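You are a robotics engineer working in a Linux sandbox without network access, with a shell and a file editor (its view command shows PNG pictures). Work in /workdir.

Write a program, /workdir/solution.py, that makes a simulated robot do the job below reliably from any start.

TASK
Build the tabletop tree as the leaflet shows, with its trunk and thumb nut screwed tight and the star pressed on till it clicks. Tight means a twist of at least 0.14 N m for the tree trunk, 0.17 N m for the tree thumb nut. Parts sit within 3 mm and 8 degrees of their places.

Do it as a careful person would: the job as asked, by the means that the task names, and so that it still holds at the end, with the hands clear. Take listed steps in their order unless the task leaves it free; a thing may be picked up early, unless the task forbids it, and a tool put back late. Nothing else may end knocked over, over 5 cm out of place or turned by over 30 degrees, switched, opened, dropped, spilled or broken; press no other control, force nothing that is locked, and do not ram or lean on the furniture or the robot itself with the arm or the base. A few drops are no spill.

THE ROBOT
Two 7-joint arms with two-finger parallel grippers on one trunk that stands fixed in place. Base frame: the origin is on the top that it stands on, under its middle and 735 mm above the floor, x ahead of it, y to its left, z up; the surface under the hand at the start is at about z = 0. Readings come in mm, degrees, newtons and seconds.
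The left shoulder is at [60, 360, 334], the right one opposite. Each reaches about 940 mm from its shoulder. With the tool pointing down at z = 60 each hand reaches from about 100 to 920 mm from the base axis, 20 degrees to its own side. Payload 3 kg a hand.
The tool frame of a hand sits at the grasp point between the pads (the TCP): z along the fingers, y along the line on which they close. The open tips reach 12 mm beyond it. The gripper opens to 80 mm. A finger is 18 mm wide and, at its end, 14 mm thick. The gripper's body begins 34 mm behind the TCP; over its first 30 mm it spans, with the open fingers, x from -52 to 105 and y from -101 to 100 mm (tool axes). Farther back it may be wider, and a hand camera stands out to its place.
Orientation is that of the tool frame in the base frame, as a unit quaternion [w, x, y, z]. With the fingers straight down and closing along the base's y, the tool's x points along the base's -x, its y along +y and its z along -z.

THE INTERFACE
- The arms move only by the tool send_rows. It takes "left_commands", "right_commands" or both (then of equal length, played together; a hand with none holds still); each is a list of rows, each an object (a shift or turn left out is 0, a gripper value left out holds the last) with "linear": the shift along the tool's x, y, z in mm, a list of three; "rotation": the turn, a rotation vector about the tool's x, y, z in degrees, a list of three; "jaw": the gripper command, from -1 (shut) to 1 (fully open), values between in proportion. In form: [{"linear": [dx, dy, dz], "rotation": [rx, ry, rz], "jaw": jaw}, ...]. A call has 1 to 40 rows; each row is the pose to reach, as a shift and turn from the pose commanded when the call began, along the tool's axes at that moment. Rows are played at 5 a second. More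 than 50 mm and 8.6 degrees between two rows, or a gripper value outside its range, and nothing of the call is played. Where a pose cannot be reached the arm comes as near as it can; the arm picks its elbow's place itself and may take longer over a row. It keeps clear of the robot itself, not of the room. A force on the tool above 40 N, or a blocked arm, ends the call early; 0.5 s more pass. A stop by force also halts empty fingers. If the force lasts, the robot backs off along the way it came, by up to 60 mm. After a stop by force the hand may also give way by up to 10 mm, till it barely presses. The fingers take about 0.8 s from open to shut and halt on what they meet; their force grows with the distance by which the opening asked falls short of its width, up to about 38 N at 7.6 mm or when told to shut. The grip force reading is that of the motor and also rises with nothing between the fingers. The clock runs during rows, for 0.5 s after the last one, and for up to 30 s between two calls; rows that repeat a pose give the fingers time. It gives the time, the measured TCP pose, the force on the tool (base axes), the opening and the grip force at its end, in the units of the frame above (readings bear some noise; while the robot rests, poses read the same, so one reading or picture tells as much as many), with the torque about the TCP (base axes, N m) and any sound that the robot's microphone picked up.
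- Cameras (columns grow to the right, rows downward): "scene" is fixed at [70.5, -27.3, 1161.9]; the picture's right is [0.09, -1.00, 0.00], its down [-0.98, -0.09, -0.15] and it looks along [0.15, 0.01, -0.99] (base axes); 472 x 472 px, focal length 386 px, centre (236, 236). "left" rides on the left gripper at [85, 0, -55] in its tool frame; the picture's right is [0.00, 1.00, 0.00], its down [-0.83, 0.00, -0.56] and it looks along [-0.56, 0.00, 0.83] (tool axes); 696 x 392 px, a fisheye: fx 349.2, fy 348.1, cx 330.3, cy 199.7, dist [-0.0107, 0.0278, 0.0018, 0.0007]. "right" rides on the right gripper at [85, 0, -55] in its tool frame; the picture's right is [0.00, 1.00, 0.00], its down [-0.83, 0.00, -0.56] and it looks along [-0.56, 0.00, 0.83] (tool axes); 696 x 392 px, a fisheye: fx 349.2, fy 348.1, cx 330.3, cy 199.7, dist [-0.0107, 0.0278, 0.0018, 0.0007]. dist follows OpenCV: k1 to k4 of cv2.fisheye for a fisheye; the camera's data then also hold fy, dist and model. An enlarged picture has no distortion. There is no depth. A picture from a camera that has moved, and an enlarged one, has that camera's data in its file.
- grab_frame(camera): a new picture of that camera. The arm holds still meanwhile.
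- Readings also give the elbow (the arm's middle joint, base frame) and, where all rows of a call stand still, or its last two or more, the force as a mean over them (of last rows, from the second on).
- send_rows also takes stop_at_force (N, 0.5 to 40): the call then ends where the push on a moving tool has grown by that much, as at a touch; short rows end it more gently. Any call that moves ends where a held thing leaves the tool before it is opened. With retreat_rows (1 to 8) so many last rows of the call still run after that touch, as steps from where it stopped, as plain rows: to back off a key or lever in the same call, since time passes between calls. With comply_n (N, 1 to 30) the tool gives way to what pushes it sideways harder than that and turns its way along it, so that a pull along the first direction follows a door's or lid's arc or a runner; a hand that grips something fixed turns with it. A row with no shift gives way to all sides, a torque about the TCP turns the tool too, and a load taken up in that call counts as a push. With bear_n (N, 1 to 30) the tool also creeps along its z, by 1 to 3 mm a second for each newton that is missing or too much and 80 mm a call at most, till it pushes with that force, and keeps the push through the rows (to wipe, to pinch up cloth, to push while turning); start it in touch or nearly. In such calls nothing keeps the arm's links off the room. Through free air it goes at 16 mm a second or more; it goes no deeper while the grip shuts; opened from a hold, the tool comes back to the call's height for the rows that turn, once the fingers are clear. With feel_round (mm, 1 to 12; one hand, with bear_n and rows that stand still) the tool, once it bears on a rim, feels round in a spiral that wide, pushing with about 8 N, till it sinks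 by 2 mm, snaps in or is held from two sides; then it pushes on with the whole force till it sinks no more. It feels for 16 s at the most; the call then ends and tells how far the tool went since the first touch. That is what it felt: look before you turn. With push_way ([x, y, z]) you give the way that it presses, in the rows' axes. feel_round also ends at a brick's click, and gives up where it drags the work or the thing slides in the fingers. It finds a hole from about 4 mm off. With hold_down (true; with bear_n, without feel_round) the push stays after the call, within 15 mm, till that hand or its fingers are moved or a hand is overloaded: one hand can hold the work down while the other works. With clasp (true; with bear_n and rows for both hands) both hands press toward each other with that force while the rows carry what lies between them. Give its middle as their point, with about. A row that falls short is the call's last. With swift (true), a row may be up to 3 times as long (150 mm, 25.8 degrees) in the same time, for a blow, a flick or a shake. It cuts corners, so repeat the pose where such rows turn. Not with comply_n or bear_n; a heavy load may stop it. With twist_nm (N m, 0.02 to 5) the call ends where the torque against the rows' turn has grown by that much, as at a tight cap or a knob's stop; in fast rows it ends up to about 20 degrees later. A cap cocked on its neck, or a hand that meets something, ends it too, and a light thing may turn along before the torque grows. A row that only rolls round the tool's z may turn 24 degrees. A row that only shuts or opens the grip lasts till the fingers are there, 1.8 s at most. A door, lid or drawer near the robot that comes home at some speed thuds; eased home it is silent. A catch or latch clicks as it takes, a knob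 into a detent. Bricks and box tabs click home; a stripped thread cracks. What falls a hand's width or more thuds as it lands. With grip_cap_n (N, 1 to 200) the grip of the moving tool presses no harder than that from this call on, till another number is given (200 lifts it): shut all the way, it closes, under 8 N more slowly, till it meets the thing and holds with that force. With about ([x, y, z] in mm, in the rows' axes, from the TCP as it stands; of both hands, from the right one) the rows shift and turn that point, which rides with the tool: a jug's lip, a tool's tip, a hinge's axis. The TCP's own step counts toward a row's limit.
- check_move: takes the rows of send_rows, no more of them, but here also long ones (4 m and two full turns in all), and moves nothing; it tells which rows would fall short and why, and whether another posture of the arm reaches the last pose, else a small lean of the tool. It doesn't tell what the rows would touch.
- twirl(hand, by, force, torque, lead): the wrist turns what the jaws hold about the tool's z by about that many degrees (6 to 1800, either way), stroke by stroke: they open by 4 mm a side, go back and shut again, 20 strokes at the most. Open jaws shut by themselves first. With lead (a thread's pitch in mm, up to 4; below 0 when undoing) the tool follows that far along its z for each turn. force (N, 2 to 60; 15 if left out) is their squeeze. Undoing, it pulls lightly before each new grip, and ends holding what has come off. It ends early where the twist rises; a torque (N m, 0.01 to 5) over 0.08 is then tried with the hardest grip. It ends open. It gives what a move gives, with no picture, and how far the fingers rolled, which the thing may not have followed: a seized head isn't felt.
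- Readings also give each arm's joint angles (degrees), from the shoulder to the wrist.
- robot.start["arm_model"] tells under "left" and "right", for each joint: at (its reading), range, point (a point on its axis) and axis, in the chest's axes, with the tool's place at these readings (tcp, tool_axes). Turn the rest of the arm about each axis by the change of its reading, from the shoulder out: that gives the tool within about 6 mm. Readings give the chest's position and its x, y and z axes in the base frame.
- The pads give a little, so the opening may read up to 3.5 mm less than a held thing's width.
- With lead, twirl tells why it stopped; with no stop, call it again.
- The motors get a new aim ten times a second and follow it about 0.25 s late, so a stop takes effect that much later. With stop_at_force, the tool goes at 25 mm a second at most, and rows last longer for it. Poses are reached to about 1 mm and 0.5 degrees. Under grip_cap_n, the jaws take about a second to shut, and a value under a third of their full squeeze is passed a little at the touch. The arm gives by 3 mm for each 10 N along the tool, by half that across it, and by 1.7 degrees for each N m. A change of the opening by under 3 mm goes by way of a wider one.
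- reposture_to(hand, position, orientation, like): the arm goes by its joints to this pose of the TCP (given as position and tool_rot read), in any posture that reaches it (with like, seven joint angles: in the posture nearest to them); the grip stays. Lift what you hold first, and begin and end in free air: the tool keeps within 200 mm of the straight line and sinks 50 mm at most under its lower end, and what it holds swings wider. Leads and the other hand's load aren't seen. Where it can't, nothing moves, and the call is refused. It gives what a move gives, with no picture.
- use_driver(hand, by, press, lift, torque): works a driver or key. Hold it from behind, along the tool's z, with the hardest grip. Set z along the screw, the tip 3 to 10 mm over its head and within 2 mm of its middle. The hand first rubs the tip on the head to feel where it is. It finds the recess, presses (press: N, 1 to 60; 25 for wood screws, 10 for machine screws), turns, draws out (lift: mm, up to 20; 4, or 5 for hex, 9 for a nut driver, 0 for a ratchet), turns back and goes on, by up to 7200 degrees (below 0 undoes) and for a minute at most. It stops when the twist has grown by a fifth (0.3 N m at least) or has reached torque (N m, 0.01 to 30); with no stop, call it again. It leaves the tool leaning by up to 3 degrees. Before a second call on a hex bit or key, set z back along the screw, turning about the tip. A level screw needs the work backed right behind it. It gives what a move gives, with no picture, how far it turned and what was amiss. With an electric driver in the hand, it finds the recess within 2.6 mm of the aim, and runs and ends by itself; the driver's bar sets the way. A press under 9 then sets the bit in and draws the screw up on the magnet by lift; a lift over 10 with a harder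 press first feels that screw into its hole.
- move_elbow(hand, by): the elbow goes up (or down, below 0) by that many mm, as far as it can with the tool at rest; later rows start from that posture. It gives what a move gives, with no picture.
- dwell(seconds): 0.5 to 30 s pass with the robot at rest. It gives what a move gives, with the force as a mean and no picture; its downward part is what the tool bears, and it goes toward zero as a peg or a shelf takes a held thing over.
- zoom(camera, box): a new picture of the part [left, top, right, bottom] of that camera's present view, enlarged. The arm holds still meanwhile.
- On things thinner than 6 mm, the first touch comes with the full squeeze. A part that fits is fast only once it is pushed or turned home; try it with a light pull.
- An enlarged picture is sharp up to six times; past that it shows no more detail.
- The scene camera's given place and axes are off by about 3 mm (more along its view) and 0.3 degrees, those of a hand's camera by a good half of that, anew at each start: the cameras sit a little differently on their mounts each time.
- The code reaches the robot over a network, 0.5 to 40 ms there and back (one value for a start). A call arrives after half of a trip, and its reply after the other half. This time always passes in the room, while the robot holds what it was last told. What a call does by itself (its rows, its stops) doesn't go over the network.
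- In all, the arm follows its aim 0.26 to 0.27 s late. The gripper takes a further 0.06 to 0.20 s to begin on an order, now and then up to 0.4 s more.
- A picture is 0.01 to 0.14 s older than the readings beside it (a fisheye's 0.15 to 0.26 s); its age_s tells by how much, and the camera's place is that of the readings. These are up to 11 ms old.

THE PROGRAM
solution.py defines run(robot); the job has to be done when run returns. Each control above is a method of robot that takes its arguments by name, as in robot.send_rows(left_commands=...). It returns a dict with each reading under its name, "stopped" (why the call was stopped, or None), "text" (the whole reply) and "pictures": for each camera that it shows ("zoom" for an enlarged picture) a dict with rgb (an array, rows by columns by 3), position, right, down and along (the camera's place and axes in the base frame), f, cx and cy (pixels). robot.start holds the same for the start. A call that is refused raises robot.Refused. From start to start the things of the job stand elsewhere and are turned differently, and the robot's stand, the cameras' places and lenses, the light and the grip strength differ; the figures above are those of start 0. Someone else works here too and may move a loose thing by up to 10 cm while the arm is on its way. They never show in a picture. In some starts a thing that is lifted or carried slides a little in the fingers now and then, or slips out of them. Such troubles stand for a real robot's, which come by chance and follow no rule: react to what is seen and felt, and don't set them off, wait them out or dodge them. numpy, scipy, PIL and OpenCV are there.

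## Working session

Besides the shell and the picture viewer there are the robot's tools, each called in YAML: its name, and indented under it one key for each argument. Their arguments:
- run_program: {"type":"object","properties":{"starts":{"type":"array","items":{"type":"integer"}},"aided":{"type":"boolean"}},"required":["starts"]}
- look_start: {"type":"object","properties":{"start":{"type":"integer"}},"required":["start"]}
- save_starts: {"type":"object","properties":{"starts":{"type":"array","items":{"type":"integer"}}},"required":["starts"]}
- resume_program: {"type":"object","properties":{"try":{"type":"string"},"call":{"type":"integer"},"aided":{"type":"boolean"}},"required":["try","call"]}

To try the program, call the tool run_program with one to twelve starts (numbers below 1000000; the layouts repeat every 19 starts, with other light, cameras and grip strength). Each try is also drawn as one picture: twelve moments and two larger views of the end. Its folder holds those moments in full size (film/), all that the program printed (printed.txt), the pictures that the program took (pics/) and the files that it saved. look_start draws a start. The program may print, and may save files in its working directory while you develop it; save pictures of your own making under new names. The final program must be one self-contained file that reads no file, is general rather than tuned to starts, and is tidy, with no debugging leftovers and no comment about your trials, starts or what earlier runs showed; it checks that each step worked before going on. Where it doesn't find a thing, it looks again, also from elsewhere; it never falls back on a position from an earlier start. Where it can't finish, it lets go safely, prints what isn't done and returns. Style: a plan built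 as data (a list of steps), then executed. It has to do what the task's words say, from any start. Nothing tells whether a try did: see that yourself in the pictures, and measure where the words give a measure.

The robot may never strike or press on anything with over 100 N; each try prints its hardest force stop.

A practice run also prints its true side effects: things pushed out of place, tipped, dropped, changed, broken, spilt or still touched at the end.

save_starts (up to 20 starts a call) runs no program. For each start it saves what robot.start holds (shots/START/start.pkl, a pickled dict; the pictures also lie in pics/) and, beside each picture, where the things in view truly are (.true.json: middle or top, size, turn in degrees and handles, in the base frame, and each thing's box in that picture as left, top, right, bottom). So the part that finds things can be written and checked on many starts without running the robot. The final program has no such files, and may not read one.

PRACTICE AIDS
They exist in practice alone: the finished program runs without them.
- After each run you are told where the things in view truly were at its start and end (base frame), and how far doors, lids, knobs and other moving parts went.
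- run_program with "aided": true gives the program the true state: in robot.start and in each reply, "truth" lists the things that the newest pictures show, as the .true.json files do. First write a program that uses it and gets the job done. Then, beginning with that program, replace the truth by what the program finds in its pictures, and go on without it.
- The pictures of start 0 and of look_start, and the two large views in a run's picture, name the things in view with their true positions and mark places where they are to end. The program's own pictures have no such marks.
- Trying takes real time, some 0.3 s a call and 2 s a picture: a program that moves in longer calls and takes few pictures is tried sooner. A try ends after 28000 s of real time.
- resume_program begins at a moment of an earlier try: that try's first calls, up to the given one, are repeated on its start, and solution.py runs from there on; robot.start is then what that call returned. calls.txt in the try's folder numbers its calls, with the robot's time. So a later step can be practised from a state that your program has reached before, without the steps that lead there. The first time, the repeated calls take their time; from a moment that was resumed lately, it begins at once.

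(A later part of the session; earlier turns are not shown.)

```bash
cd /workdir; cat src/f_*.py src/g_*.py
```

```text
# ---------------------------------------------------------------- an arm


def up(height, pose):
    return shift(z=height) @ pose


def straight(start, goal, step=ROW_SHIFT):
    """Poses a row apart on the straight way to the goal."""
    change, count = untwist(inv(start) @ goal), max(1, int(np.ceil(rows_between(start, goal, step) - 0.01)))
    return [start @ twist(change * (i + 1) / count) for i in range(count)]


class Arm:
    """One arm with its hand, its camera, and the part that it holds."""

    def __init__(self, robot, side):
        self.robot, self.side, self.reading = robot, side, robot.start
        self.reach = Reach(robot.start["arm_model"][side], robot.start["chest position"])
        self.camera = Camera(robot.start["pictures"][side], self.pose)
        self.aim, self.doubt = self.pose, 1.0  # the commanded pose, as far as it is known
        self.part = self.hold = None
        self.skew = None  # the shift that sets right what the camera sees of the tree when the arm is parked
        self.still = self.clicked = False

    def read(self, name):
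        return np.array(self.reading[f"{self.side}_{name}"], float)

    @property
    def pose(self):
        return make_pose(Rotation.from_quat(np.roll(self.read("tool_rot"), -1)).as_matrix(), self.read("position"))

    def riders(self, tool):
        """The fingers, and the part in them if there is one, at a pose of the tool."""
        riders = [Thing(fingers(round(float(self.read("finger_gap")))), tool)]
        return riders + [Thing(self.part.shape, tool @ inv(self.hold.tool))] if self.part else riders

    def call(self, control, goal=None, **options):
        """Uses a control of the robot and tells why it was stopped, if it was."""
        try:
            self.reading = getattr(self.robot, control)(**options)
        except self.robot.Refused as refusal:
            self.reading = self.robot.dwell(seconds=0.5)
            self.aim = self.pose
            raise Trouble(f"{control} was refused: {refusal}")
        self.still = control == "dwell"
        self.clicked |= bool(re.search("heard.*(snap|click)", self.reading["text"]))
        if goal is not None and not self.reading["stopped"]:
            self.aim, self.doubt = goal, self.doubt + 0.02 + rows_between(self.aim, goal, 150) ** 2 / 4
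        elif not self.still:
            self.aim, self.doubt = self.pose, 0.25
        if self.part and self.read("finger_gap") < max(self.hold.width - 6, self.hold.width / 3):
            name, self.part = self.part.name, None
            raise Trouble(f"the {name} has left the fingers")
        return self.reading["stopped"]

    def rows(self, poses, opening=None):
        jaw = {} if opening is None else {"jaw": float(np.clip(opening / 40 - 1, -1, 1))}
        steps = (untwist(inv(self.aim) @ pose).tolist() for pose in poses)
        return {f"{self.side}_commands": [{"linear": step[:3], "rotation": step[3:], **jaw} for step in steps]}

    def play(self, poses, opening=None, step=ROW_SHIFT, **options):
        """Moves through poses on straight lines, and tells whether something stopped it."""
        poses = [pose for ends in zip([self.aim, *poses], poses) for pose in straight(*ends, step)]
        while True:
            far = [i for i, pose in enumerate(poses) if norm(untwist(inv(self.aim) @ pose)[3:]) > 150]
            count = min(40, len(poses), *far)
            if self.call("send_rows", poses[count - 1], **self.rows(poses[:count], opening), **options):
                return True
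            if rows_between(self.pose, poses[count - 1], 12) > 1:
                self.aim = self.pose
                raise Trouble(f"the {self.side} hand fell short")
            if count == len(poses):
                return False
            poses = straight(self.aim, poses[count], step) + poses[count + 1:]

    def move(self, *poses, opening=None):
        """Moves through free air and comes to rest, where the measured pose corrects the commanded one."""
        if self.play([*poses, poses[-1]], opening):
            raise Trouble(f"the {self.side} arm was stopped: {self.reading['stopped']}")
        if norm(self.read("wrist_force")) < 2.5:
            miss = untwist(inv(self.aim) @ self.pose)
            gain = 1 if norm(miss[:3]) > 2.5 else self.doubt / (self.doubt + 0.25)
            self.aim, self.doubt = self.aim @ twist(gain * miss), 0.25 * gain

    def feel(self, goal, force, step):
        """Moves in short rows till the goal or a touch, and tells whether there was one."""
        way = unit(origin(goal) - origin(self.aim))
        touched = self.play([goal], step=step, stop_at_force=force)
        if touched and "row's line" in self.reading["text"]:
            self.aim = shift(*way * (way @ (origin(self.pose) - origin(goal)))) @ goal
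        return touched

    def bear(self, poses, force, **options):
        """Moves through poses while pressing down, and keeps pressing. Tells whether something stopped it."""
        stopped = self.play(poses, bear_n=force, hold_down=True, push_way=(-self.aim[2, :3]).tolist(), **options)
        self.doubt = 9
        return stopped

    def glide(self, *corners, opening=None):
        """Moves on straight lines, and pauses at each corner so as not to cut it."""
        corners = [b for a, b in zip([self.aim, *corners], corners) if rows_between(a, b) > 0.02]
        if corners or opening is not None:
            self.move(*np.repeat(corners or [self.aim], 2, 0)[:-1], opening=opening)

    def swing(self, goal):
        """Goes by the joints, in stages over which the tool keeps near a straight line."""
        start, end = self.read("joint angles"), self.reach.posture(goal)
        for angles in np.linspace(start, end, int(abs(end - start)[:6].max() / 55) + 2)[1:]:
            pose = self.reach.forward(angles)[0]
            if self.call("reposture_to", hand=self.side, position=origin(pose).tolist(), like=angles.tolist(),
                         orientation=np.roll(Rotation.from_matrix(pose[:3, :3]).as_quat(), 1).tolist()):
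                raise Trouble(f"the {self.side} arm was stopped: {self.reading['stopped']}")

    def free_glide(self, start, goal, space):
        """The start and the goal, raised so that the straight way between them is free."""
        way = np.array([start, *straight(start, goal)])
        lifts = space.headroom(self, way) if space and rows_between(start, goal) > 0.01 else 0
        level = np.where(lifts > 1, way[:, 2, 3] + lifts, 0).max()
        return [up(max(0, level - end[2, 3]), end) for end in (start, goal)]

    def free_swing(self, start, goal, space):
        """The start and the goal, raised so that the way by the joints between them is free."""
        ends = [start, goal]
        while space:
            a, b = self.reach.posture(ends[0], self.read("joint angles")), self.reach.posture(ends[1])
            way = [self.reach.forward(angles)[0] for angles in np.linspace(a, b, 8 + int(abs(b - a).max() / 4))]
            lifts = space.headroom(self, np.array(way))
            if lifts.max() < 2:
                break
            nearer = int(2 * lifts.argmax() >= len(way))
            ends[nearer] = up(lifts.max() + 6, ends[nearer])
        return ends

    def raise_elbow(self):
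        sag = self.reach.solve(self.aim[None])[2][0, -1, 2] - self.read("elbow")[2]
        if sag > 60:
            with contextlib.suppress(Trouble):
                self.call("move_elbow", hand=self.side, by=float(sag))

    def travel(self, goal, space=None, opening=None):
        """Goes up, over what stands in the way, and down to the goal. Long ways go by the joints."""
        self.raise_elbow()
        if rows_between(self.aim, goal) < 3:
            return self.glide(*self.free_glide(self.aim, goal, space), goal, opening=opening)
        leaving = self.free_glide(self.aim, self.reach.handy(self.aim), space)
        coming = self.free_glide(self.reach.handy(goal), goal, space)
        start, end = self.free_swing(leaving[1], coming[0], space)
        self.glide(*leaving, start)
        self.swing(end)
        self.glide(*coming, goal, opening=opening)

    def jaws(self, opening):
        self.call("send_rows", self.aim, **self.rows([self.aim], opening))

    def grip(self, width):
        """Shuts the fingers on something that is expected to be so wide."""
        self.jaws(0)
        if not max(width - 4.5, width / 2) < self.read("finger_gap") < width + 2:
            raise Trouble(f"the fingers shut to {self.read('finger_gap')} mm, not on {width:.0f} mm")

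    def let_go(self, margin=10):
        self.part = None
        self.jaws(self.read("finger_gap") + margin)

    def twirl(self, by, lead):
        """Spins what is between the fingers and leaves it, then rolls back. Tells whether the twist stopped it."""
        wrist, self.part = self.read("joint angles")[6], None
        try:
            return self.call("twirl", hand=self.side, by=by, force=20, lead=lead)
        except Trouble:
            self.let_go()
            raise
        finally:
            back = self.reach.side * (self.read("joint angles")[6] - wrist)
            self.glide(*(self.aim @ turn(z=angle) for angle in np.linspace(0, back, 3)))

    def zoom(self, box):
        if not self.still:
            self.call("dwell", seconds=0.5)
        picture = self.robot.zoom(camera=self.side, box=[int(v) for v in box])["pictures"]["zoom"]
        return View(picture, self.camera, self.pose, self.riders(self.pose))

    def look(self, thing, margin):
        """An enlarged picture of a thing and the margin around it."""
        points = apply(thing.pose, thing.shape.corners)[:, None] + grid(1, 1, 0, step=1) * margin
        pixels = self.camera.pixels(apply(inv(Eye(self.camera, self.pose, ()).pose), points.reshape(-1, 3)))
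        low, high = pixels.min(0).clip(0, self.camera.size), pixels.max(0).clip(0, self.camera.size)
        half = np.clip((high - low).max() / 2, 50, self.camera.size.min() / 2)
        middle = ((low + high) / 2).clip(half, self.camera.size - half)
        return self.zoom([*(middle - half), *(middle + half)])

    def calibrate(self):
        """Finds how the camera really sits on the hand, from the open fingers. Tells whether it could."""
        self.camera.fix = np.eye(4)
        views = [self.zoom(box) for box in ((110, 262, 240, 392), (430, 262, 560, 392))]
        for view in views:
            view.screens = []
        eye, tool = views[0].pose, views[0].tool
        rough = search(OPEN_PADS, [tool], views, grid(8, 8, 6, step=0.8) @ eye[:3, :3].T)[0][1]
        start = inv(eye) @ tool @ inv(rough) @ eye
        step = adjust(OPEN_PADS, views, lambda x, view: eye @ inv(start @ twist(x)) @ inv(eye) @ tool,
                      (2, 2, 2, 0.1, 0.1, 0.3), (2, 1.5, 1, 0.6, 0.4, 0.3))
        self.camera.fix = start @ twist(step)
        return agreement(OPEN_PADS, tool, views) > 0.65


# ---------------------------------------------------------------- what is known of the table

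# Where the left camera is, and its heading, in each survey. The right one mirrors it.
SURVEYS = [[(490, 230, 0), (250, 230, 0)], [(430, 40, -25), (330, 330, -60), (560, 200, -100)],
           [(380, 120, 70), (420, -60, -110), (300, 200, 40)]]
HALVES = [(70, 0, 335, 280), (325, 0, 590, 280)]


class World:
    """The arms, and the poses of all things as last seen. A pose that is not known is None."""

    def __init__(self, robot, parts):
        self.arms, self.parts = [Arm(robot, "left"), Arm(robot, "right")], parts
        self.base = Thing(BASE, None, "base", "wood", resting(BASE, UPRIGHT))
        self.fixtures = [Thing(MAST, UPRIGHT), *(Thing(COLUMN, shift(*arm.reach.shoulder[:2])) for arm in self.arms)]
        self.floor, self.surveys = None, itertools.cycle(SURVEYS)

    def things(self, without=None):
        return [thing for thing in [*self.fixtures, self.base, *self.parts] if thing.pose is not None and thing is not without]

    def space(self, without=None):
        return self.floor and Space(self.things(without), self.floor)

    def other(self, arm):
        return self.arms[arm is self.arms[0]]

    def park(self, arm):
        rest = shift(330, 370 * arm.reach.side, 700) @ pointing(0, 0)
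        if rows_between(arm.pose, rest) > 1:
            arm.travel(rest, self.space())

    def clear_for(self, arm):
        self.park(self.other(arm))

    def survey(self, spots):
        """Pictures of the whole table. The first ones also serve to calibrate the cameras."""
        views = []
        for arm in self.arms:
            self.clear_for(arm)
            own, ready = [], self.floor is not None
            for x, y, yaw in spots:
                tool = pointing(yaw * arm.reach.side, 24)
                arm.travel(shift(x, y * arm.reach.side, 520) @ shift(*-apply(tool, origin(arm.camera.mount))) @ tool,
                           self.space(), None if arm.part else 80)
                ready = ready or arm.calibrate()
                own += [arm.zoom(box) for box in HALVES]
            if self.floor is None:
                arm.camera.wood = wood_tint(own[arm.side == "right"::2])
            views += own
        return views

    def look_for(self, *wanted):
        """Surveys the table, from further places if need be, till the wanted things are found."""
        held = [arm.part for arm in self.arms]
        due = next(part for part in self.parts if not part.placed)
        for spots in itertools.islice(self.surveys, len(SURVEYS)):
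            views = self.survey(spots)
            if self.floor is None:
                self.floor = Floor(views)
                self.fixtures.append(Thing(LEAFLET, find_leaflet(views, self.floor)))
            loose = [part for part in self.parts if not part.placed and part not in held]
            if self.on_rod(self.parts[0]):
                self.find_tree(views)
            else:
                loose.append(self.base)
            for thing in loose:
                self.confirm(thing, views)
            for thorough in (False, True):
                find([thing for thing in loose if thing.pose is None], views, self.floor, self.things(), thorough)
                if due in loose and due.offered and due.pose is None and self.base.pose is not None:
                    self.find_on_rod(due, views)
            missing = [thing for thing in wanted if thing.pose is None and thing not in held]
            if not missing:
                return
        if self.base in missing or due in missing:
            raise Trouble(f"the {missing[0].name} is not to be seen")

    def confirm(self, thing, views):
        """Finds a thing's pose anew where it was, and forgets it if the views show that it is not there."""
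        if thing is not self.base and self.on_rod(thing):
            thing.pose = None
        if thing.pose is not None:
            others = self.things(thing)
            plain = [view for view in views if view.share(thing.shape, thing.pose, others) > 0.75]
            plain = sorted(plain, key=lambda view: -view.scale(thing.middle))[:2]
            if plain:
                score, pose = max((settle(thing, thing.pose, [view], self.floor, others) for view in plain), key=first)
                thing.pose = pose if score > FOUND else None

    def on_rod(self, thing):
        known = thing.pose is not None and self.base.pose is not None
        return known and norm((thing.middle - self.base.middle)[:2]) < 14

    def move_tree(self, change):
        for thing in [thing for thing in self.parts if self.on_rod(thing)] + [self.base]:
            thing.pose = change @ thing.pose

    def find_tree(self, views):
        """Follows the tree if it has been moved."""
        shifts, trunk = grid(120, 120, 0), self.parts[0]
        near = sorted(views, key=lambda view: -view.share(TRUNK, trunk.pose) * view.scale(trunk.middle))[:3]
        scores = sum(sweep(thing.shape, thing.pose, view, shifts) for thing in (trunk, self.base) for view in near)
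        self.move_tree(shift(*shifts[scores.argmax()]))
        boughs = [part for part in self.parts if part.placed and part.colour == "dark"]
        if boughs:
            turns = [self.about_rod(yaw) for yaw in range(-40, 41, 2)]
            best = search(boughs[0].shape, turns @ boughs[0].pose, near, grid(1.5, 1.5, 0))[0][1]
            yaw = heading(best @ inv(boughs[0].pose))
            self.move_tree(self.about_rod(yaw * (abs(yaw) > 7)))

    def about_rod(self, yaw):
        return self.base.pose @ turn(z=yaw) @ inv(self.base.pose)

    def seat(self, part):
        return self.base.pose @ part.seat

    def find_on_rod(self, part, views, span=200):
        """Looks for a part on the rod, at its seat or up to span above it, and tells whether it is there."""
        seat, others = self.seat(part), self.things(part)
        views = sorted(views, key=lambda view: -view.share(part.shape, seat, others))[:2]
        yaws = range(-90, 90, 3) if len(part.twins) == 2 else [0]
        turned = [up(20 * (abs(yaw) > 15 and part.mouth > 0), seat @ turn(z=yaw)) for yaw in yaws]
        play = 12 if part.shape is COLLAR else 1.5
        shifts = grid(play, play, span / 2) + (0, 0, span / 2 - 2)
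        shifts = shifts[shifts[:, 2] < BASE_TOP + TRUNK_TOP - part.seat[2, 3]]
        rough = search(part.shape, turned, views, shifts, others)[0][1]
        fits = [fit(part.shape, start, views, (2, 2, 3, 2, 2, 3), 2.5, others) for start in (seat, rough)]
        score, pose = max(((likeness(part, pose, views, others), pose) for pose in fits), key=lambda item: item[0])
        if score > FOUND:
            part.pose = pose
        return score > FOUND

    def stereo(self, arm, thing, tool, margin, without=None):
        """Two pictures of a thing, from places to either side of a pose of the tool."""
        space, others = self.space(), self.things(without or thing)
        across = unit(tool[:3, 1] * (1, 1, 0))
        along, views = np.cross(across, (0, 0, 1)), []
        for side in sorted((-1, 1), key=lambda side: side * across @ (origin(tool) - origin(arm.pose))):
            offsets = [side * a * across + b * along for a in (20, 40, 60, 85) for b in (0, -35, 35, -70, 70)]
            tools = np.array([shift(*offset) @ tool for offset in offsets])
            tools[:, 2, 3] += space.headroom(arm, tools)
            shares = [Eye(arm.camera, pose, arm.riders(pose)).share(thing.shape, thing.pose, others) for pose in tools]
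            detours = norm(tools[:, :3, 3] - origin(tool) - side * 45 * across)
            costs = space.rate(arm.reach, tools, arm.read("finger_gap"), rises=[0])[0]
            best = np.argmax(np.array(shares) - detours / 500 - np.minimum(costs / 20, 5))
            arm.travel(tools[best], space)
            views.append(arm.look(thing, margin))
        return views

    def sight(self, arm, part, tool):
        """Finds a loose part anew from close by, in another rest if it does not lie as it seemed."""
        def best(poses, shifts):
            return settle(part, search(part.shape, poses, views, shifts, others)[0][1], views, self.floor, others)

        views, others = self.stereo(arm, part, tool, 12), self.things(part)
        centre, ground = shift(*part.middle), shift(*part.middle[:2], self.floor.at(part.middle) % CLUTTER_TOP)
        found = [best([centre @ turn(z=yaw) @ inv(centre) @ part.pose for yaw in (0, -3, 3, -6, 6)], grid(10, 10, 6))]
        if found[0][0] < 0.62:
            turns = [ground @ turn(z=heading(part.pose) + yaw) for yaw in range(0, 360, 4)]
            found += [best(turns @ rest, grid(14, 14, 0)) for rest in part.rests]
        score, pose = max(found, key=first)
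        part.pose = pose if score > FOUND else None
        if part.pose is None:
            raise Trouble(f"the {part.name} is not where it was")

    def sight_tip(self, arm, tool):
        """Finds the tip that the held part goes on, and with it the tree."""
        trunk = self.parts[0]
        self.move_tree(shift(z=self.floor.at(self.base.middle) % CLUTTER_TOP - self.base.pose[2, 3]))
        tip = Thing(ROD_TIP if self.on_rod(trunk) else STUD, self.seat(trunk))
        views = self.stereo(arm, tip, tool, 14, trunk)
        others = self.things(trunk)
        tiles = [shift(*tile) @ tip.pose for tile in grid(12, 12, 0, step=6)]
        starts = [tip.pose] + [pose for _, pose in search(tip.shape, tiles, views, grid(3, 3, 0, step=0.75), others)[:6]]
        fits = [fit(tip.shape, start, views, (2, 2, 1, 0.01, 0.01, 0.01), 1.5, others) for start in starts]
        scores = [agreement(tip.shape, pose, views, others) - 0.04 * (index > 0) for index, pose in enumerate(fits)]
        if max(scores) < 0.45:
            raise Trouble("the tree is not where it was")
        pose = fits[np.argmax(scores)]
        self.move_tree(shift(*origin(pose) - origin(tip.pose)))

    def watch(self, arm):
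        """Pictures of a held part from the parked hand, set right by the rod's tip: one, or none if it cannot tell."""
        watcher, tip = self.other(arm), Thing(ROD_TIP, self.seat(self.parts[0]))
        grip, held = arm.riders(arm.pose)
        eye = Eye(watcher.camera, watcher.pose, [grip, Thing(HAND, arm.pose)])
        if eye.share(tip.shape, tip.pose, [held]) > 0.85:
            view = watcher.look(tip, 14)
            view.screens = [*eye.screens, held]
            rough = search(tip.shape, [tip.pose], [view], grid(5, 5, 0, step=0.7) @ eye.pose[:3, :3].T)[0][1]
            seen = fit(tip.shape, rough, [view], (1, 1, 1, 0.01, 0.01, 0.01), 1.5)
            if agreement(tip.shape, seen, [view]) > 0.4:
                watcher.skew = shift(*origin(tip.pose) - origin(seen))
        if watcher.skew is None or eye.share(held.shape, held.pose) < 0.4:
            return []
        view = watcher.look(held, 15)
        view.tool, view.screens = watcher.skew @ view.tool, eye.screens
        return [view]

    def sight_held(self, arm):
        """Finds how the part sits in the fingers now. A bough shows only its end to the hand that holds it."""
        held, tool = arm.riders(arm.pose)[1], arm.pose
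        views = [arm.look(held, 8)] + (self.watch(arm) if arm.part.lopsided else [])
        views[0].screens = views[0].screens[:1]
        pads = tool @ shift(z=PAD)
        tipped = [pads @ turn(y=pitch) @ inv(pads) @ held.pose for pitch in range(-24, 25, 2)]
        slid = search(held.shape, tipped, views, grid(11, 0, 11, step=1) @ pads[:3, :3].T)[0][1]
        fits = [fit(held.shape, start, views, (2, 0.3, 1, 0.3, 1.5, 0.3), 2, frame=pads) for start in (held.pose, slid)]
        doubts = (0, 0.2 if arm.part.lopsided and len(views) == 1 else 0.05)
        scores = [agreement(held.shape, pose, views) - doubt for pose, doubt in zip(fits, doubts)]
        if max(scores) > 0.4:
            arm.hold = Hold(inv(fits[np.argmax(scores)]) @ tool, arm.hold.width)
```

```bash
cd /workdir; cat src/h_*.py
```

```text
# ---------------------------------------------------------------- the job

ATTEMPTS = 4
# Where a hole is tried for after each look.
PECKS = [[(0, 0), (0, 0)], [(0, 0), *ring(1.5, 0, 5)[:, 0, :2]], [(0, 0), *ring(2, 0, 6)[:, 0, :2]],
         ring(3.6, 0, 10)[:, 0, :2]]
# The sideways shifts that free a part which has caught on the rod.
WIGGLE = [(1.5, 0), (1.5, 0), (-1.5, 0), (-1.5, 0), (0, 0), (0, 1.5), (0, 1.5), (0, -1.5), (0, -1.5), (0, 0)]
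THREAD_LENGTH, THREAD_PITCH = 27, 1
# The tool at the trunk's foot, leaning so that the rod passes the hand: drawn back, gripping, and while it turns.
FOOT_WAY = [pose @ holds([(-5.5, 0, 21, 28, 0)], [-49])[0].tool for pose in (shift(-25), UPRIGHT, turn(z=-15), turn(z=-30))]
# The tool with its shut fingertips on the base, leaning away from the rod.
STEADYING = {side: [replace(hold, tool=turn(z=side * yaw) @ hold.tool) for yaw in range(35, 95, 5)
                    for hold in holds([(radius, 0, BASE_TOP + 13, 0, 0) for radius in (60, 68)], (52, 61), 55)]
             for side in (-1, 1)}


class Job(World):
    """The steps of the work. Each raises Trouble if its check fails."""

    def __init__(self, robot, parts):
        super().__init__(robot, parts)
        self.grudges = collections.Counter()

    def first_ways(self, arms, grips):
        """Each hold with each arm, disliked the more the oftener it has failed."""
        return [Way(hold.cost + self.grudges[arm, hold], arm, hold) for arm in arms for hold in grips]

    def all_holds(self, part):
        return self.first_ways(self.arms, part.holds)

    def seatings(self, part, space, before):
        """The ways to bring a part to its seat. What is screwed on is held from above, with the wrist wound back."""
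        before = [way for way in before if not part.screwed or lean(UPSIDE_DOWN @ way.hold.tool) < 7]
        found = ways(before, space, self.seat(part), part.twins, max(part.fall, 1))
        return [replace(way, pose=self.about_rod(90 * part.screwed) @ way.pose) for way in found]

    def space_at(self, part):
        """The space as it will be when it is a part's turn."""
        earlier = [other for other in self.parts[:self.parts.index(part)] if not other.placed]
        things = [thing for thing in self.things(part) if thing not in earlier]
        return Space(things + [Thing(other.shape, self.seat(other)) for other in earlier], self.floor)

    def free_spots(self, part, space, rest):
        """Poses in which a part would rest on the table well clear of all else, the handiest first."""
        places = grid(280, 520, 0, step=35) + (440, 0, 0)
        places[:, 2] = self.floor.at(places)
        places = places[(places[:, 2] < CLUTTER_TOP) & (norm((places - origin(self.base.pose))[:, :2]) > 190)]
        poses = np.array([shift(*place) @ turn(z=yaw) @ rest
                          for place in places for yaw in ((0, 45, 90, 135) if len(part.twins) == 2 else [0])])
        floors = self.floor.at(np.array([apply(pose, part.shape.corners * (1.15, 1.8, 1)) for pose in poses]))
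        poses = poses[(np.ptp(floors, axis=1) == 0) & (space.lifts(space.hand[-1:], poses, part.shape)[0] < 5)]
        room = norm(poses[:, None, :3, 3] - [thing.middle for thing in self.things(part)]).min(1).clip(0, 140)
        return poses[np.argsort(norm(poses[:, :3, 3] - (400, 0, 0)) / 6 - room)]

    def detour(self, part, takes, space, then):
        """The best way to set a part down elsewhere, with what it costs in all. then gives the ways on from a spot."""
        best, tried = (np.inf, None), []
        for spot in self.free_spots(part, space, part.rests[0]):
            if all(rows_between(spot, other, 9) > 5 for other in tried) and len(tried) < (30 if best[1] is None else 12):
                tried.append(spot)
                puts = ways(takes, space, spot, part.twins)
                if least(puts) < best[0]:
                    best = min(best, (least(puts) + then(spot), puts[0]), key=lambda item: item[0])
        return best

    def takings(self, part, space):
        """The ways to lift a part from where it is."""
        before = self.all_holds(part)
        takes = ways(before, space, part.pose, part.twins)
        if least(takes) > 5 and len(part.twins) == 2:
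            takes = cheapest_first(takes + swung_ways(before, space, part))
        return takes

    def improve(self, part):
        """Gives the best way to take a part to the tree in its turn, and a way to move it first if that is better."""
        later = self.space_at(part)
        seatings = self.seatings(part, later, self.all_holds(part))
        direct = ways(seatings, later, part.pose, part.twins)
        if least(direct) > least(seatings) + 4.5 and part.shape is not STAR:
            now = self.space(part)
            cost, put = self.detour(part, self.takings(part, now)[:12], now,
                                    lambda spot: least(ways(seatings, later, spot, part.twins)))
            if cost + 1 < least(direct):
                return None, put
        return (direct or [None])[0], None

    def make_room(self, current):
        """Moves parts out of the way that the growing tree would make hard to take."""
        for part in self.parts[self.parts.index(current) + 1:]:
            if part.pose is not None and norm((part.middle - self.base.middle)[:2]) < 220:
                now, later = (least(self.takings(part, space)) for space in (self.space(part), self.space_at(part)))
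                if later > now + 2:
                    self.relocate(part, self.improve(part)[1])

    def relocate(self, part, put):
        if put:
            self.take(part, put.before)
            self.set_down(put)

    def fetch(self, part):
        """Gets a part into a hold in which it can go on the tree, by way of another spot or hand if need be."""
        for arm in self.arms:
            if arm.part:
                self.clear_for(arm)
                return arm
        for _ in range(4):
            take, put = self.improve(part)
            if take:
                return self.take(part, take)
            if not put and not self.takings(part, self.space(part)):
                self.clear_around(part)
            elif put:
                self.relocate(part, put)
            else:
                break
        return self.hand_over(part)

    def clear_around(self, part):
        """Moves the nearest loose neighbour of a part that cannot be taken."""
        def gap(other):
            return other.shape.distance(apply(inv(other.pose), apply(part.pose, part.shape.skin)))

        for other in sorted((other for other in self.things(part) if other in self.parts and not other.placed), key=gap):
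            space = self.space(other)
            put = gap(other) < 90 and self.detour(other, self.takings(other, space)[:12], space, lambda spot: 0)[1]
            if put:
                return self.relocate(other, put)

    def hand_over(self, part):
        space = self.space(part)
        way = meeting(self.takings(part, space)[:40], self.seatings(part, space, self.all_holds(part)))
        if not way:
            part.pose = None
            raise Trouble("no way to take it")
        giver, taker = self.take(part, way.before), way.arm
        self.grudges[taker, way.hold] += 1.5
        giver.travel(way.pose @ giver.hold.tool, self.space())
        self.sight_held(giver)
        tool = giver.pose @ inv(giver.hold.tool) @ way.hold.tool
        taker.travel(tool @ shift(z=-140), opening=way.hold.opening)
        taker.move(tool @ shift(z=-40))
        try:
            if taker.feel(tool, 4, 3):
                raise Trouble("the hand met something")
            taker.grip(way.hold.width)
            taker.part, taker.hold = part, way.hold
            giver.let_go(14)
        finally:
            free = taker if giver.part else giver
            free.move(free.aim @ shift(z=-140))
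            self.park(free)
        return taker

    def take(self, part, way):
        """Grips a part, and lifts it unless it is on the rod."""
        arm, twin, loose = way.arm, inv(part.pose) @ way.pose, not self.on_rod(part)
        self.clear_for(arm)
        self.grudges[arm, way.hold] += 1.5
        if loose:
            arm.jaws(80)
            self.sight(arm, part, way.tool)
        again = ways([way], self.space(part), part.pose, [twin], way.short + 2.5)
        if not again:
            raise Misjudged("no room for the hand")
        tool = again[0].tool
        arm.travel(up(45, tool), self.space(), way.hold.opening)
        if arm.feel(up(18, tool), 4, 4) or arm.feel(tool, 3, 2):
            if arm.pose[2, 3] > tool[2, 3] + 3:
                arm.move(up(45, arm.aim))
                part.pose = None
                raise Trouble("the hand met something")
            arm.move(up(1, arm.aim))
        pose, part.pose = again[0].pose, None
        arm.grip(way.hold.width)
        x, _, z = origin(inv(pose @ way.hold.tool) @ arm.pose)
        arm.part, arm.hold = part, Hold(way.hold.tool @ shift(x, 0, z), way.hold.width)
        if loose:
            arm.play([up(20, arm.aim)], step=8)
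        self.grudges[arm, way.hold] -= 1.5
        return arm

    def set_down(self, way):
        arm, part = way.arm, way.arm.part
        tool = way.pose @ arm.hold.tool
        arm.travel(up(40, tool), self.space())
        arm.feel(up(6, tool), 4, 4) or arm.feel(up(-8, tool), 2.5, 1)
        arm.let_go(14)
        part.pose = way.pose
        arm.move(up(45, arm.aim))

    def put_away(self, arm):
        """Sets down what a hand holds, at any free spot."""
        space = self.space()
        for rest in resting(arm.part.shape, UPRIGHT) + arm.part.rests[1:]:
            for spot in self.free_spots(arm.part, space, rest)[:60]:
                puts = ways([Way(0, arm, arm.hold)], space, spot, arm.part.twins, 6)
                if least(puts) < 6:
                    return self.set_down(puts[0])
        raise Trouble("no room to set it down")

    def seating(self, arm):
        """The best way to bring what a hand holds to its seat."""
        found = self.seatings(arm.part, self.space(), [Way(0, arm, arm.hold)])
        if not found:
            raise Trouble("it sits badly in the fingers")
        return found[0]

    def bring(self, part):
        """Fetches a part and finds the tip that it goes on. Gives the arm that holds it."""
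        arm = self.fetch(part)
        self.sight_tip(arm, self.seating(arm).tool)
        return arm

    def enter(self, arm):
        """Sets the held part's hole over the tip. Gives the way on down to its seat."""
        part = arm.part
        part.offered = True
        for pecks in PECKS:
            self.sight_held(arm)
            way = self.seating(arm)
            seat = way.pose
            arm.travel(up(part.rim + 9, seat @ way.hold.tool), self.space())
            for peck in pecks:
                way.pose = shift(*peck) @ seat
                level = up(part.rim, way.pose @ way.hold.tool)
                arm.move(up(2.5, level))
                arm.feel(up(-6, level), 3.5, 0.8)
                if arm.pose[2, 3] < level[2, 3] - 3.3:
                    if self.sunk(arm, way):
                        return way
                    break
            arm.move(up(40, level))
        raise Trouble("the hole was not found")

    def sunk(self, arm, way):
        """Whether a part has gone down over the tip with the hand, rather than pivoted in the fingers."""
        if arm.part.lopsided:
            self.sight_held(arm)
        if (arm.pose @ inv(arm.hold.tool))[2, 3] > way.pose[2, 3] + arm.part.rim - 3:
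            return False
        arm.hold = way.hold
        return True

    def regrip(self, part):
        """Takes hold of a part that is on the rod, and turns it into line. Gives the way on down to its seat."""
        space, seat = self.space(part), self.seat(part)
        height, yaw = self.offset(part)
        part.pose = up(height, seat @ turn(z=yaw))
        takes = cheapest_first(take for way in self.seatings(part, space, self.all_holds(part))[:30]
                               for take in ways([way], space, part.pose, [inv(seat) @ way.pose]))
        if not takes:
            raise Trouble("no way to take hold of it on the rod")
        arm, way = self.take(part, takes[0]), takes[0].before
        way.hold = arm.hold
        with contextlib.suppress(Trouble):
            arm.play([up(height + 0.5, self.about_rod(angle) @ way.pose @ way.hold.tool)
                      for angle in np.linspace(yaw, 0, 2 + int(abs(yaw) / 3))])
        return way

    def offset(self, part):
        """How far a part on the rod is above its seat, and how far it is turned out of line."""
        miss = inv(self.seat(part)) @ part.pose
        return miss[2, 3], wrap(heading(miss), 180) * (len(part.twins) == 2)

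    def inspect(self, part, way):
        """Looks at a part that has been let go on the rod, and tells whether it sits in its place."""
        arm, tool, part.pose = way.arm, way.tool, self.seat(part)
        views = self.stereo(arm, part, tool, 25)
        part.pose = None
        if not self.find_on_rod(part, views, 36):
            views = self.stereo(arm, self.parts[0], up(part.rim + 40, way.pose @ way.hold.tool), part.shape.radius)
            if not self.find_on_rod(part, views):
                raise Trouble("it is not on the tree")
        height, yaw = self.offset(part)
        part.placed = abs(height) < 2.6 and abs(yaw) < 5
        if part.placed:
            part.pose = self.seat(part)
        return part.placed

    def lower(self, arm, tool, force, step):
        """Lowers a part along the rod, wiggling it where it catches. Tells whether it got down."""
        for _ in range(5):
            if arm.aim[2, 3] < tool[2, 3] + 0.5 or not arm.feel(tool, force, step) or arm.aim[2, 3] < tool[2, 3] + 2.5:
                return True
            arm.play([shift(x, y, -1.2) @ arm.aim for x, y in WIGGLE])
        return False

    def slide(self, part, way):
        """Takes a part slowly past the end of the rod's thread, quickly along the rod, and slowly to its seat."""
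        stages = [(part.rim - THREAD_LENGTH - 5, 3, 1), (way.short + (17 if part.mouth else 4), 6, 4), (-1, 4, 1.2)]
        with contextlib.suppress(Trouble):
            for height, force, step in stages:
                height = max(height, way.short if way.short > 1 else -1)
                if not self.lower(way.arm, up(height, way.pose @ way.hold.tool), force, step):
                    break
        way.arm.let_go()

    def thread(self, part):
        """Slides a part down the rod, and sets it right if it does not come to sit in its place."""
        if self.on_rod(part):
            way = self.any_seating(part)
        else:
            way = self.enter(self.bring(part))
            self.slide(part, way)
        for _ in range(3):
            if self.inspect(part, way):
                return
            way = self.regrip(part)
            self.slide(part, way)
        raise Trouble("it does not sit in its place")

    def any_seating(self, part):
        """A way for an empty hand to come to a part's seat, with the other arm parked."""
        found = self.seatings(part, self.space(part), self.all_holds(part))
        if not found:
            raise Trouble("its place is out of reach")
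        self.clear_for(found[0].arm)
        return found[0]

    def pressing(self, helper):
        """The best way to press on the base with the arm well clear of a hand that works on the rod."""
        place = origin(self.base.pose)
        found = ways(self.first_ways([helper], STEADYING[helper.reach.side]), self.space(self.base), shift(*place), [UPRIGHT], 1)
        if not found:
            raise Trouble("no room for both hands")
        balls = helper.reach.solve(np.array([way.tool for way in found]))[2]
        gaps = norm(balls[:, :, None] - place - np.outer(range(240, 440, 40), (0, 0, 1))).min((1, 2))
        return found[np.argmin([way.cost for way in found] + ((215 - gaps).clip(0) / 25) ** 2)]

    @contextlib.contextmanager
    def steadied(self, arm):
        """The other hand presses on the base while this one works on the rod. This one leaves first."""
        helper = self.other(arm)
        press = self.pressing(helper)
        self.grudges[helper, press.hold] += 1
        try:
            self.park(arm)
            helper.travel(up(25, press.tool), self.space(), 0)
            if not helper.feel(up(-10, press.tool), 3, 2) or helper.pose[2, 3] > press.tool[2, 3] + 5:
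                raise Trouble("the fingers did not find the base")
            helper.bear([helper.aim] * 8, 18)
            yield
        finally:
            for leaving in (arm, helper):
                with contextlib.suppress(Trouble):
                    leaving.move(up(50, leaving.pose))
                    self.park(leaving)

    @contextlib.contextmanager
    def spun_down(self, part):
        """Spins a part down its thread while the base is steadied. Gives the way that the spinning hand has come."""
        if self.on_rod(part):
            way = self.any_seating(part)
            self.sight_tip(way.arm, way.tool)
            way.pose = shift(*origin(self.seat(part)) - origin(way.pose)) @ way.pose
        else:
            way = self.seating(self.bring(part))
        arm = way.arm
        with self.steadied(arm):
            arm.travel(up(part.rim + 60, way.tool), self.space(), None if arm.part else way.hold.opening)
            if arm.part:
                way = self.enter(arm)
                for _ in range(2):
                    arm.feel(up(-3, way.tool), 4, 1)
            elif arm.feel(up(self.offset(part)[0], way.tool), 3, 3):
                raise Trouble("the hand met something")
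            height, stopped = max(0, arm.pose[2, 3] - way.tool[2, 3]), False
            part.pose = up(height, self.seat(part))
            while height > -1.2 and not stopped:
                stopped = arm.twirl(350, THREAD_PITCH)
                height -= THREAD_PITCH * 350 / 360
                arm.move(up(max(0, height), way.tool))
            part.pose = self.seat(part)
            yield way

    def tighten(self, arm, width, torque, stroke, push):
        """Grips and turns about the rod, pressing down. Tells whether the part stands fast against the torque, twice."""
        try:
            arm.grip(width)
            rod = apply(inv(arm.pose), (*origin(self.base.pose)[:2], arm.pose[2, 3])) * (1, 0, 1)
            for sweep in (stroke, 6):
                arm.bear([arm.aim] * 5, push)
                axis = shift(*apply(arm.aim, rod))
                poses = [axis @ turn(z=-angle) @ inv(axis) @ arm.aim for angle in np.arange(1.5, sweep + 1, 1.5)]
                if not arm.bear(poses, push, twist_nm=torque) or "torque" not in arm.reading["stopped"]:
                    return False
            return True
        finally:
            arm.let_go(14)

    def screw_trunk(self, part, torque):
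        """Spins the trunk on by its rod, then tightens it by its foot, which gives the fingers more purchase."""
        with self.spun_down(part):
            pass
        for _ in range(5):
            arm, frame = self.foot_grip(part)
            self.clear_for(arm)
            arm.travel(up(60, frame @ FOOT_WAY[0]), self.space(), 50)
            if arm.feel(frame @ FOOT_WAY[0], 4, 4) or arm.feel(frame @ FOOT_WAY[1], 3, 2):
                arm.move(up(10, frame @ FOOT_WAY[0]))
                raise Trouble("the hand met something")
            arm.move(frame @ FOOT_WAY[1])
            try:
                part.placed = self.tighten(arm, 28, torque, 24, 12)
            finally:
                arm.move(up(3, arm.pose @ inv(FOOT_WAY[1]) @ FOOT_WAY[0]))
            if part.placed:
                return
        raise Trouble("it does not get tight")

    def foot_grip(self, part):
        """The arm and the side from which the trunk's foot is best turned."""
        frames, space = part.pose @ np.array(ALL_TURNS), self.space(part)
        costs = {(arm, side): cost / len(FOOT_WAY) + self.grudges[arm, side] for arm in self.arms for side, cost in
                 enumerate(sum(space.rate(arm.reach, frames @ tool, 50, 0.5)[0] for tool in FOOT_WAY))}
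        arm, side = min(costs, key=costs.get)
        if np.isinf(costs[arm, side]):
            raise Trouble("no room to grip the foot")
        self.grudges[arm, side] += 1
        return arm, frames[side]

    def screw_nut(self, part, torque):
        with self.spun_down(part) as way:
            for _ in range(8):
                way.arm.glide(way.tool)
                if self.tighten(way.arm, way.hold.width, torque, 40, 2):
                    break
            else:
                raise Trouble("it does not get tight")
        if not self.inspect(part, way):
            raise Trouble("it does not sit in its place")

    def press_star(self, part, force):
        """Presses the star on till it clicks, or till it bears the force at its seat."""
        way = self.regrip(part) if self.on_rod(part) else self.enter(self.bring(part))
        arm, home = way.arm, False
        arm.clicked = False
        with contextlib.suppress(Trouble):
            while not home and arm.aim[2, 3] > way.tool[2, 3] - 10:
                arm.play([up(-1, arm.aim)], step=0.5)
                home = arm.read("wrist_force")[2] > (force / 3 if arm.clicked else force)
        arm.let_go()
        part.placed = self.inspect(part, way) and home
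        if not part.placed:
            raise Trouble("it has not clicked into its place")

    def carry_out(self, action, part, *details):
        """Tries a step till it is done, looking at the table anew after any trouble."""
        doubtful = False
        for _ in range(ATTEMPTS):
            try:
                for arm in self.arms:
                    if arm.part and not (arm.part is part and self.seatings(part, self.space(), [Way(0, arm, arm.hold)])):
                        self.put_away(arm)
                if self.floor is None:
                    self.look_for(self.base, *self.parts)
                elif doubtful or part.pose is None:
                    self.look_for(self.base, part)
                if not any(arm.part for arm in self.arms):
                    self.make_room(part)
                action(self, part, *details)
                return True
            except Trouble as trouble:
                print(f"{part.name}: {trouble}")
                doubtful = not isinstance(trouble, Misjudged)
        return False

    def withdraw(self):
        for arm in self.arms:
            with contextlib.suppress(Trouble):
                if arm.part:
                    self.put_away(arm)
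            with contextlib.suppress(Trouble):
                self.park(arm)


def make_plan():
    """The leaflet's steps, each an action, a part and the action's details."""
    plan = [(Job.screw_trunk, trunk(), 0.25), (Job.thread, round_part("collar", "red", COLLAR, BASE_TOP, fall=165))]
    for tier, (size, length) in enumerate([("longest", 190), ("long", 155), ("short", 120), ("shortest", 85)]):
        level = BASE_TOP + 28 + 40 * tier
        if tier:
            plan.append((Job.thread, round_part("bead", "wood", BEAD, level - 14, fall=110)))
        plan += [(Job.thread, bough(size, colour, length, level)) for colour in ("dark", "pale")]
    return plan + [(Job.screw_nut, round_part("thumb nut", "gold", NUT, level + 26), 0.28), (Job.press_star, star(), 20)]


def run(robot):
    plan = make_plan()
    job = Job(robot, [part for _, part, *_ in plan])
    for step in plan:
        if not job.carry_out(*step):
            break
    job.withdraw()
    undone = [part.name for part in job.parts if not part.placed]
    print("Not done: " + ", ".join(undone) if undone else "The tree is built.")
```

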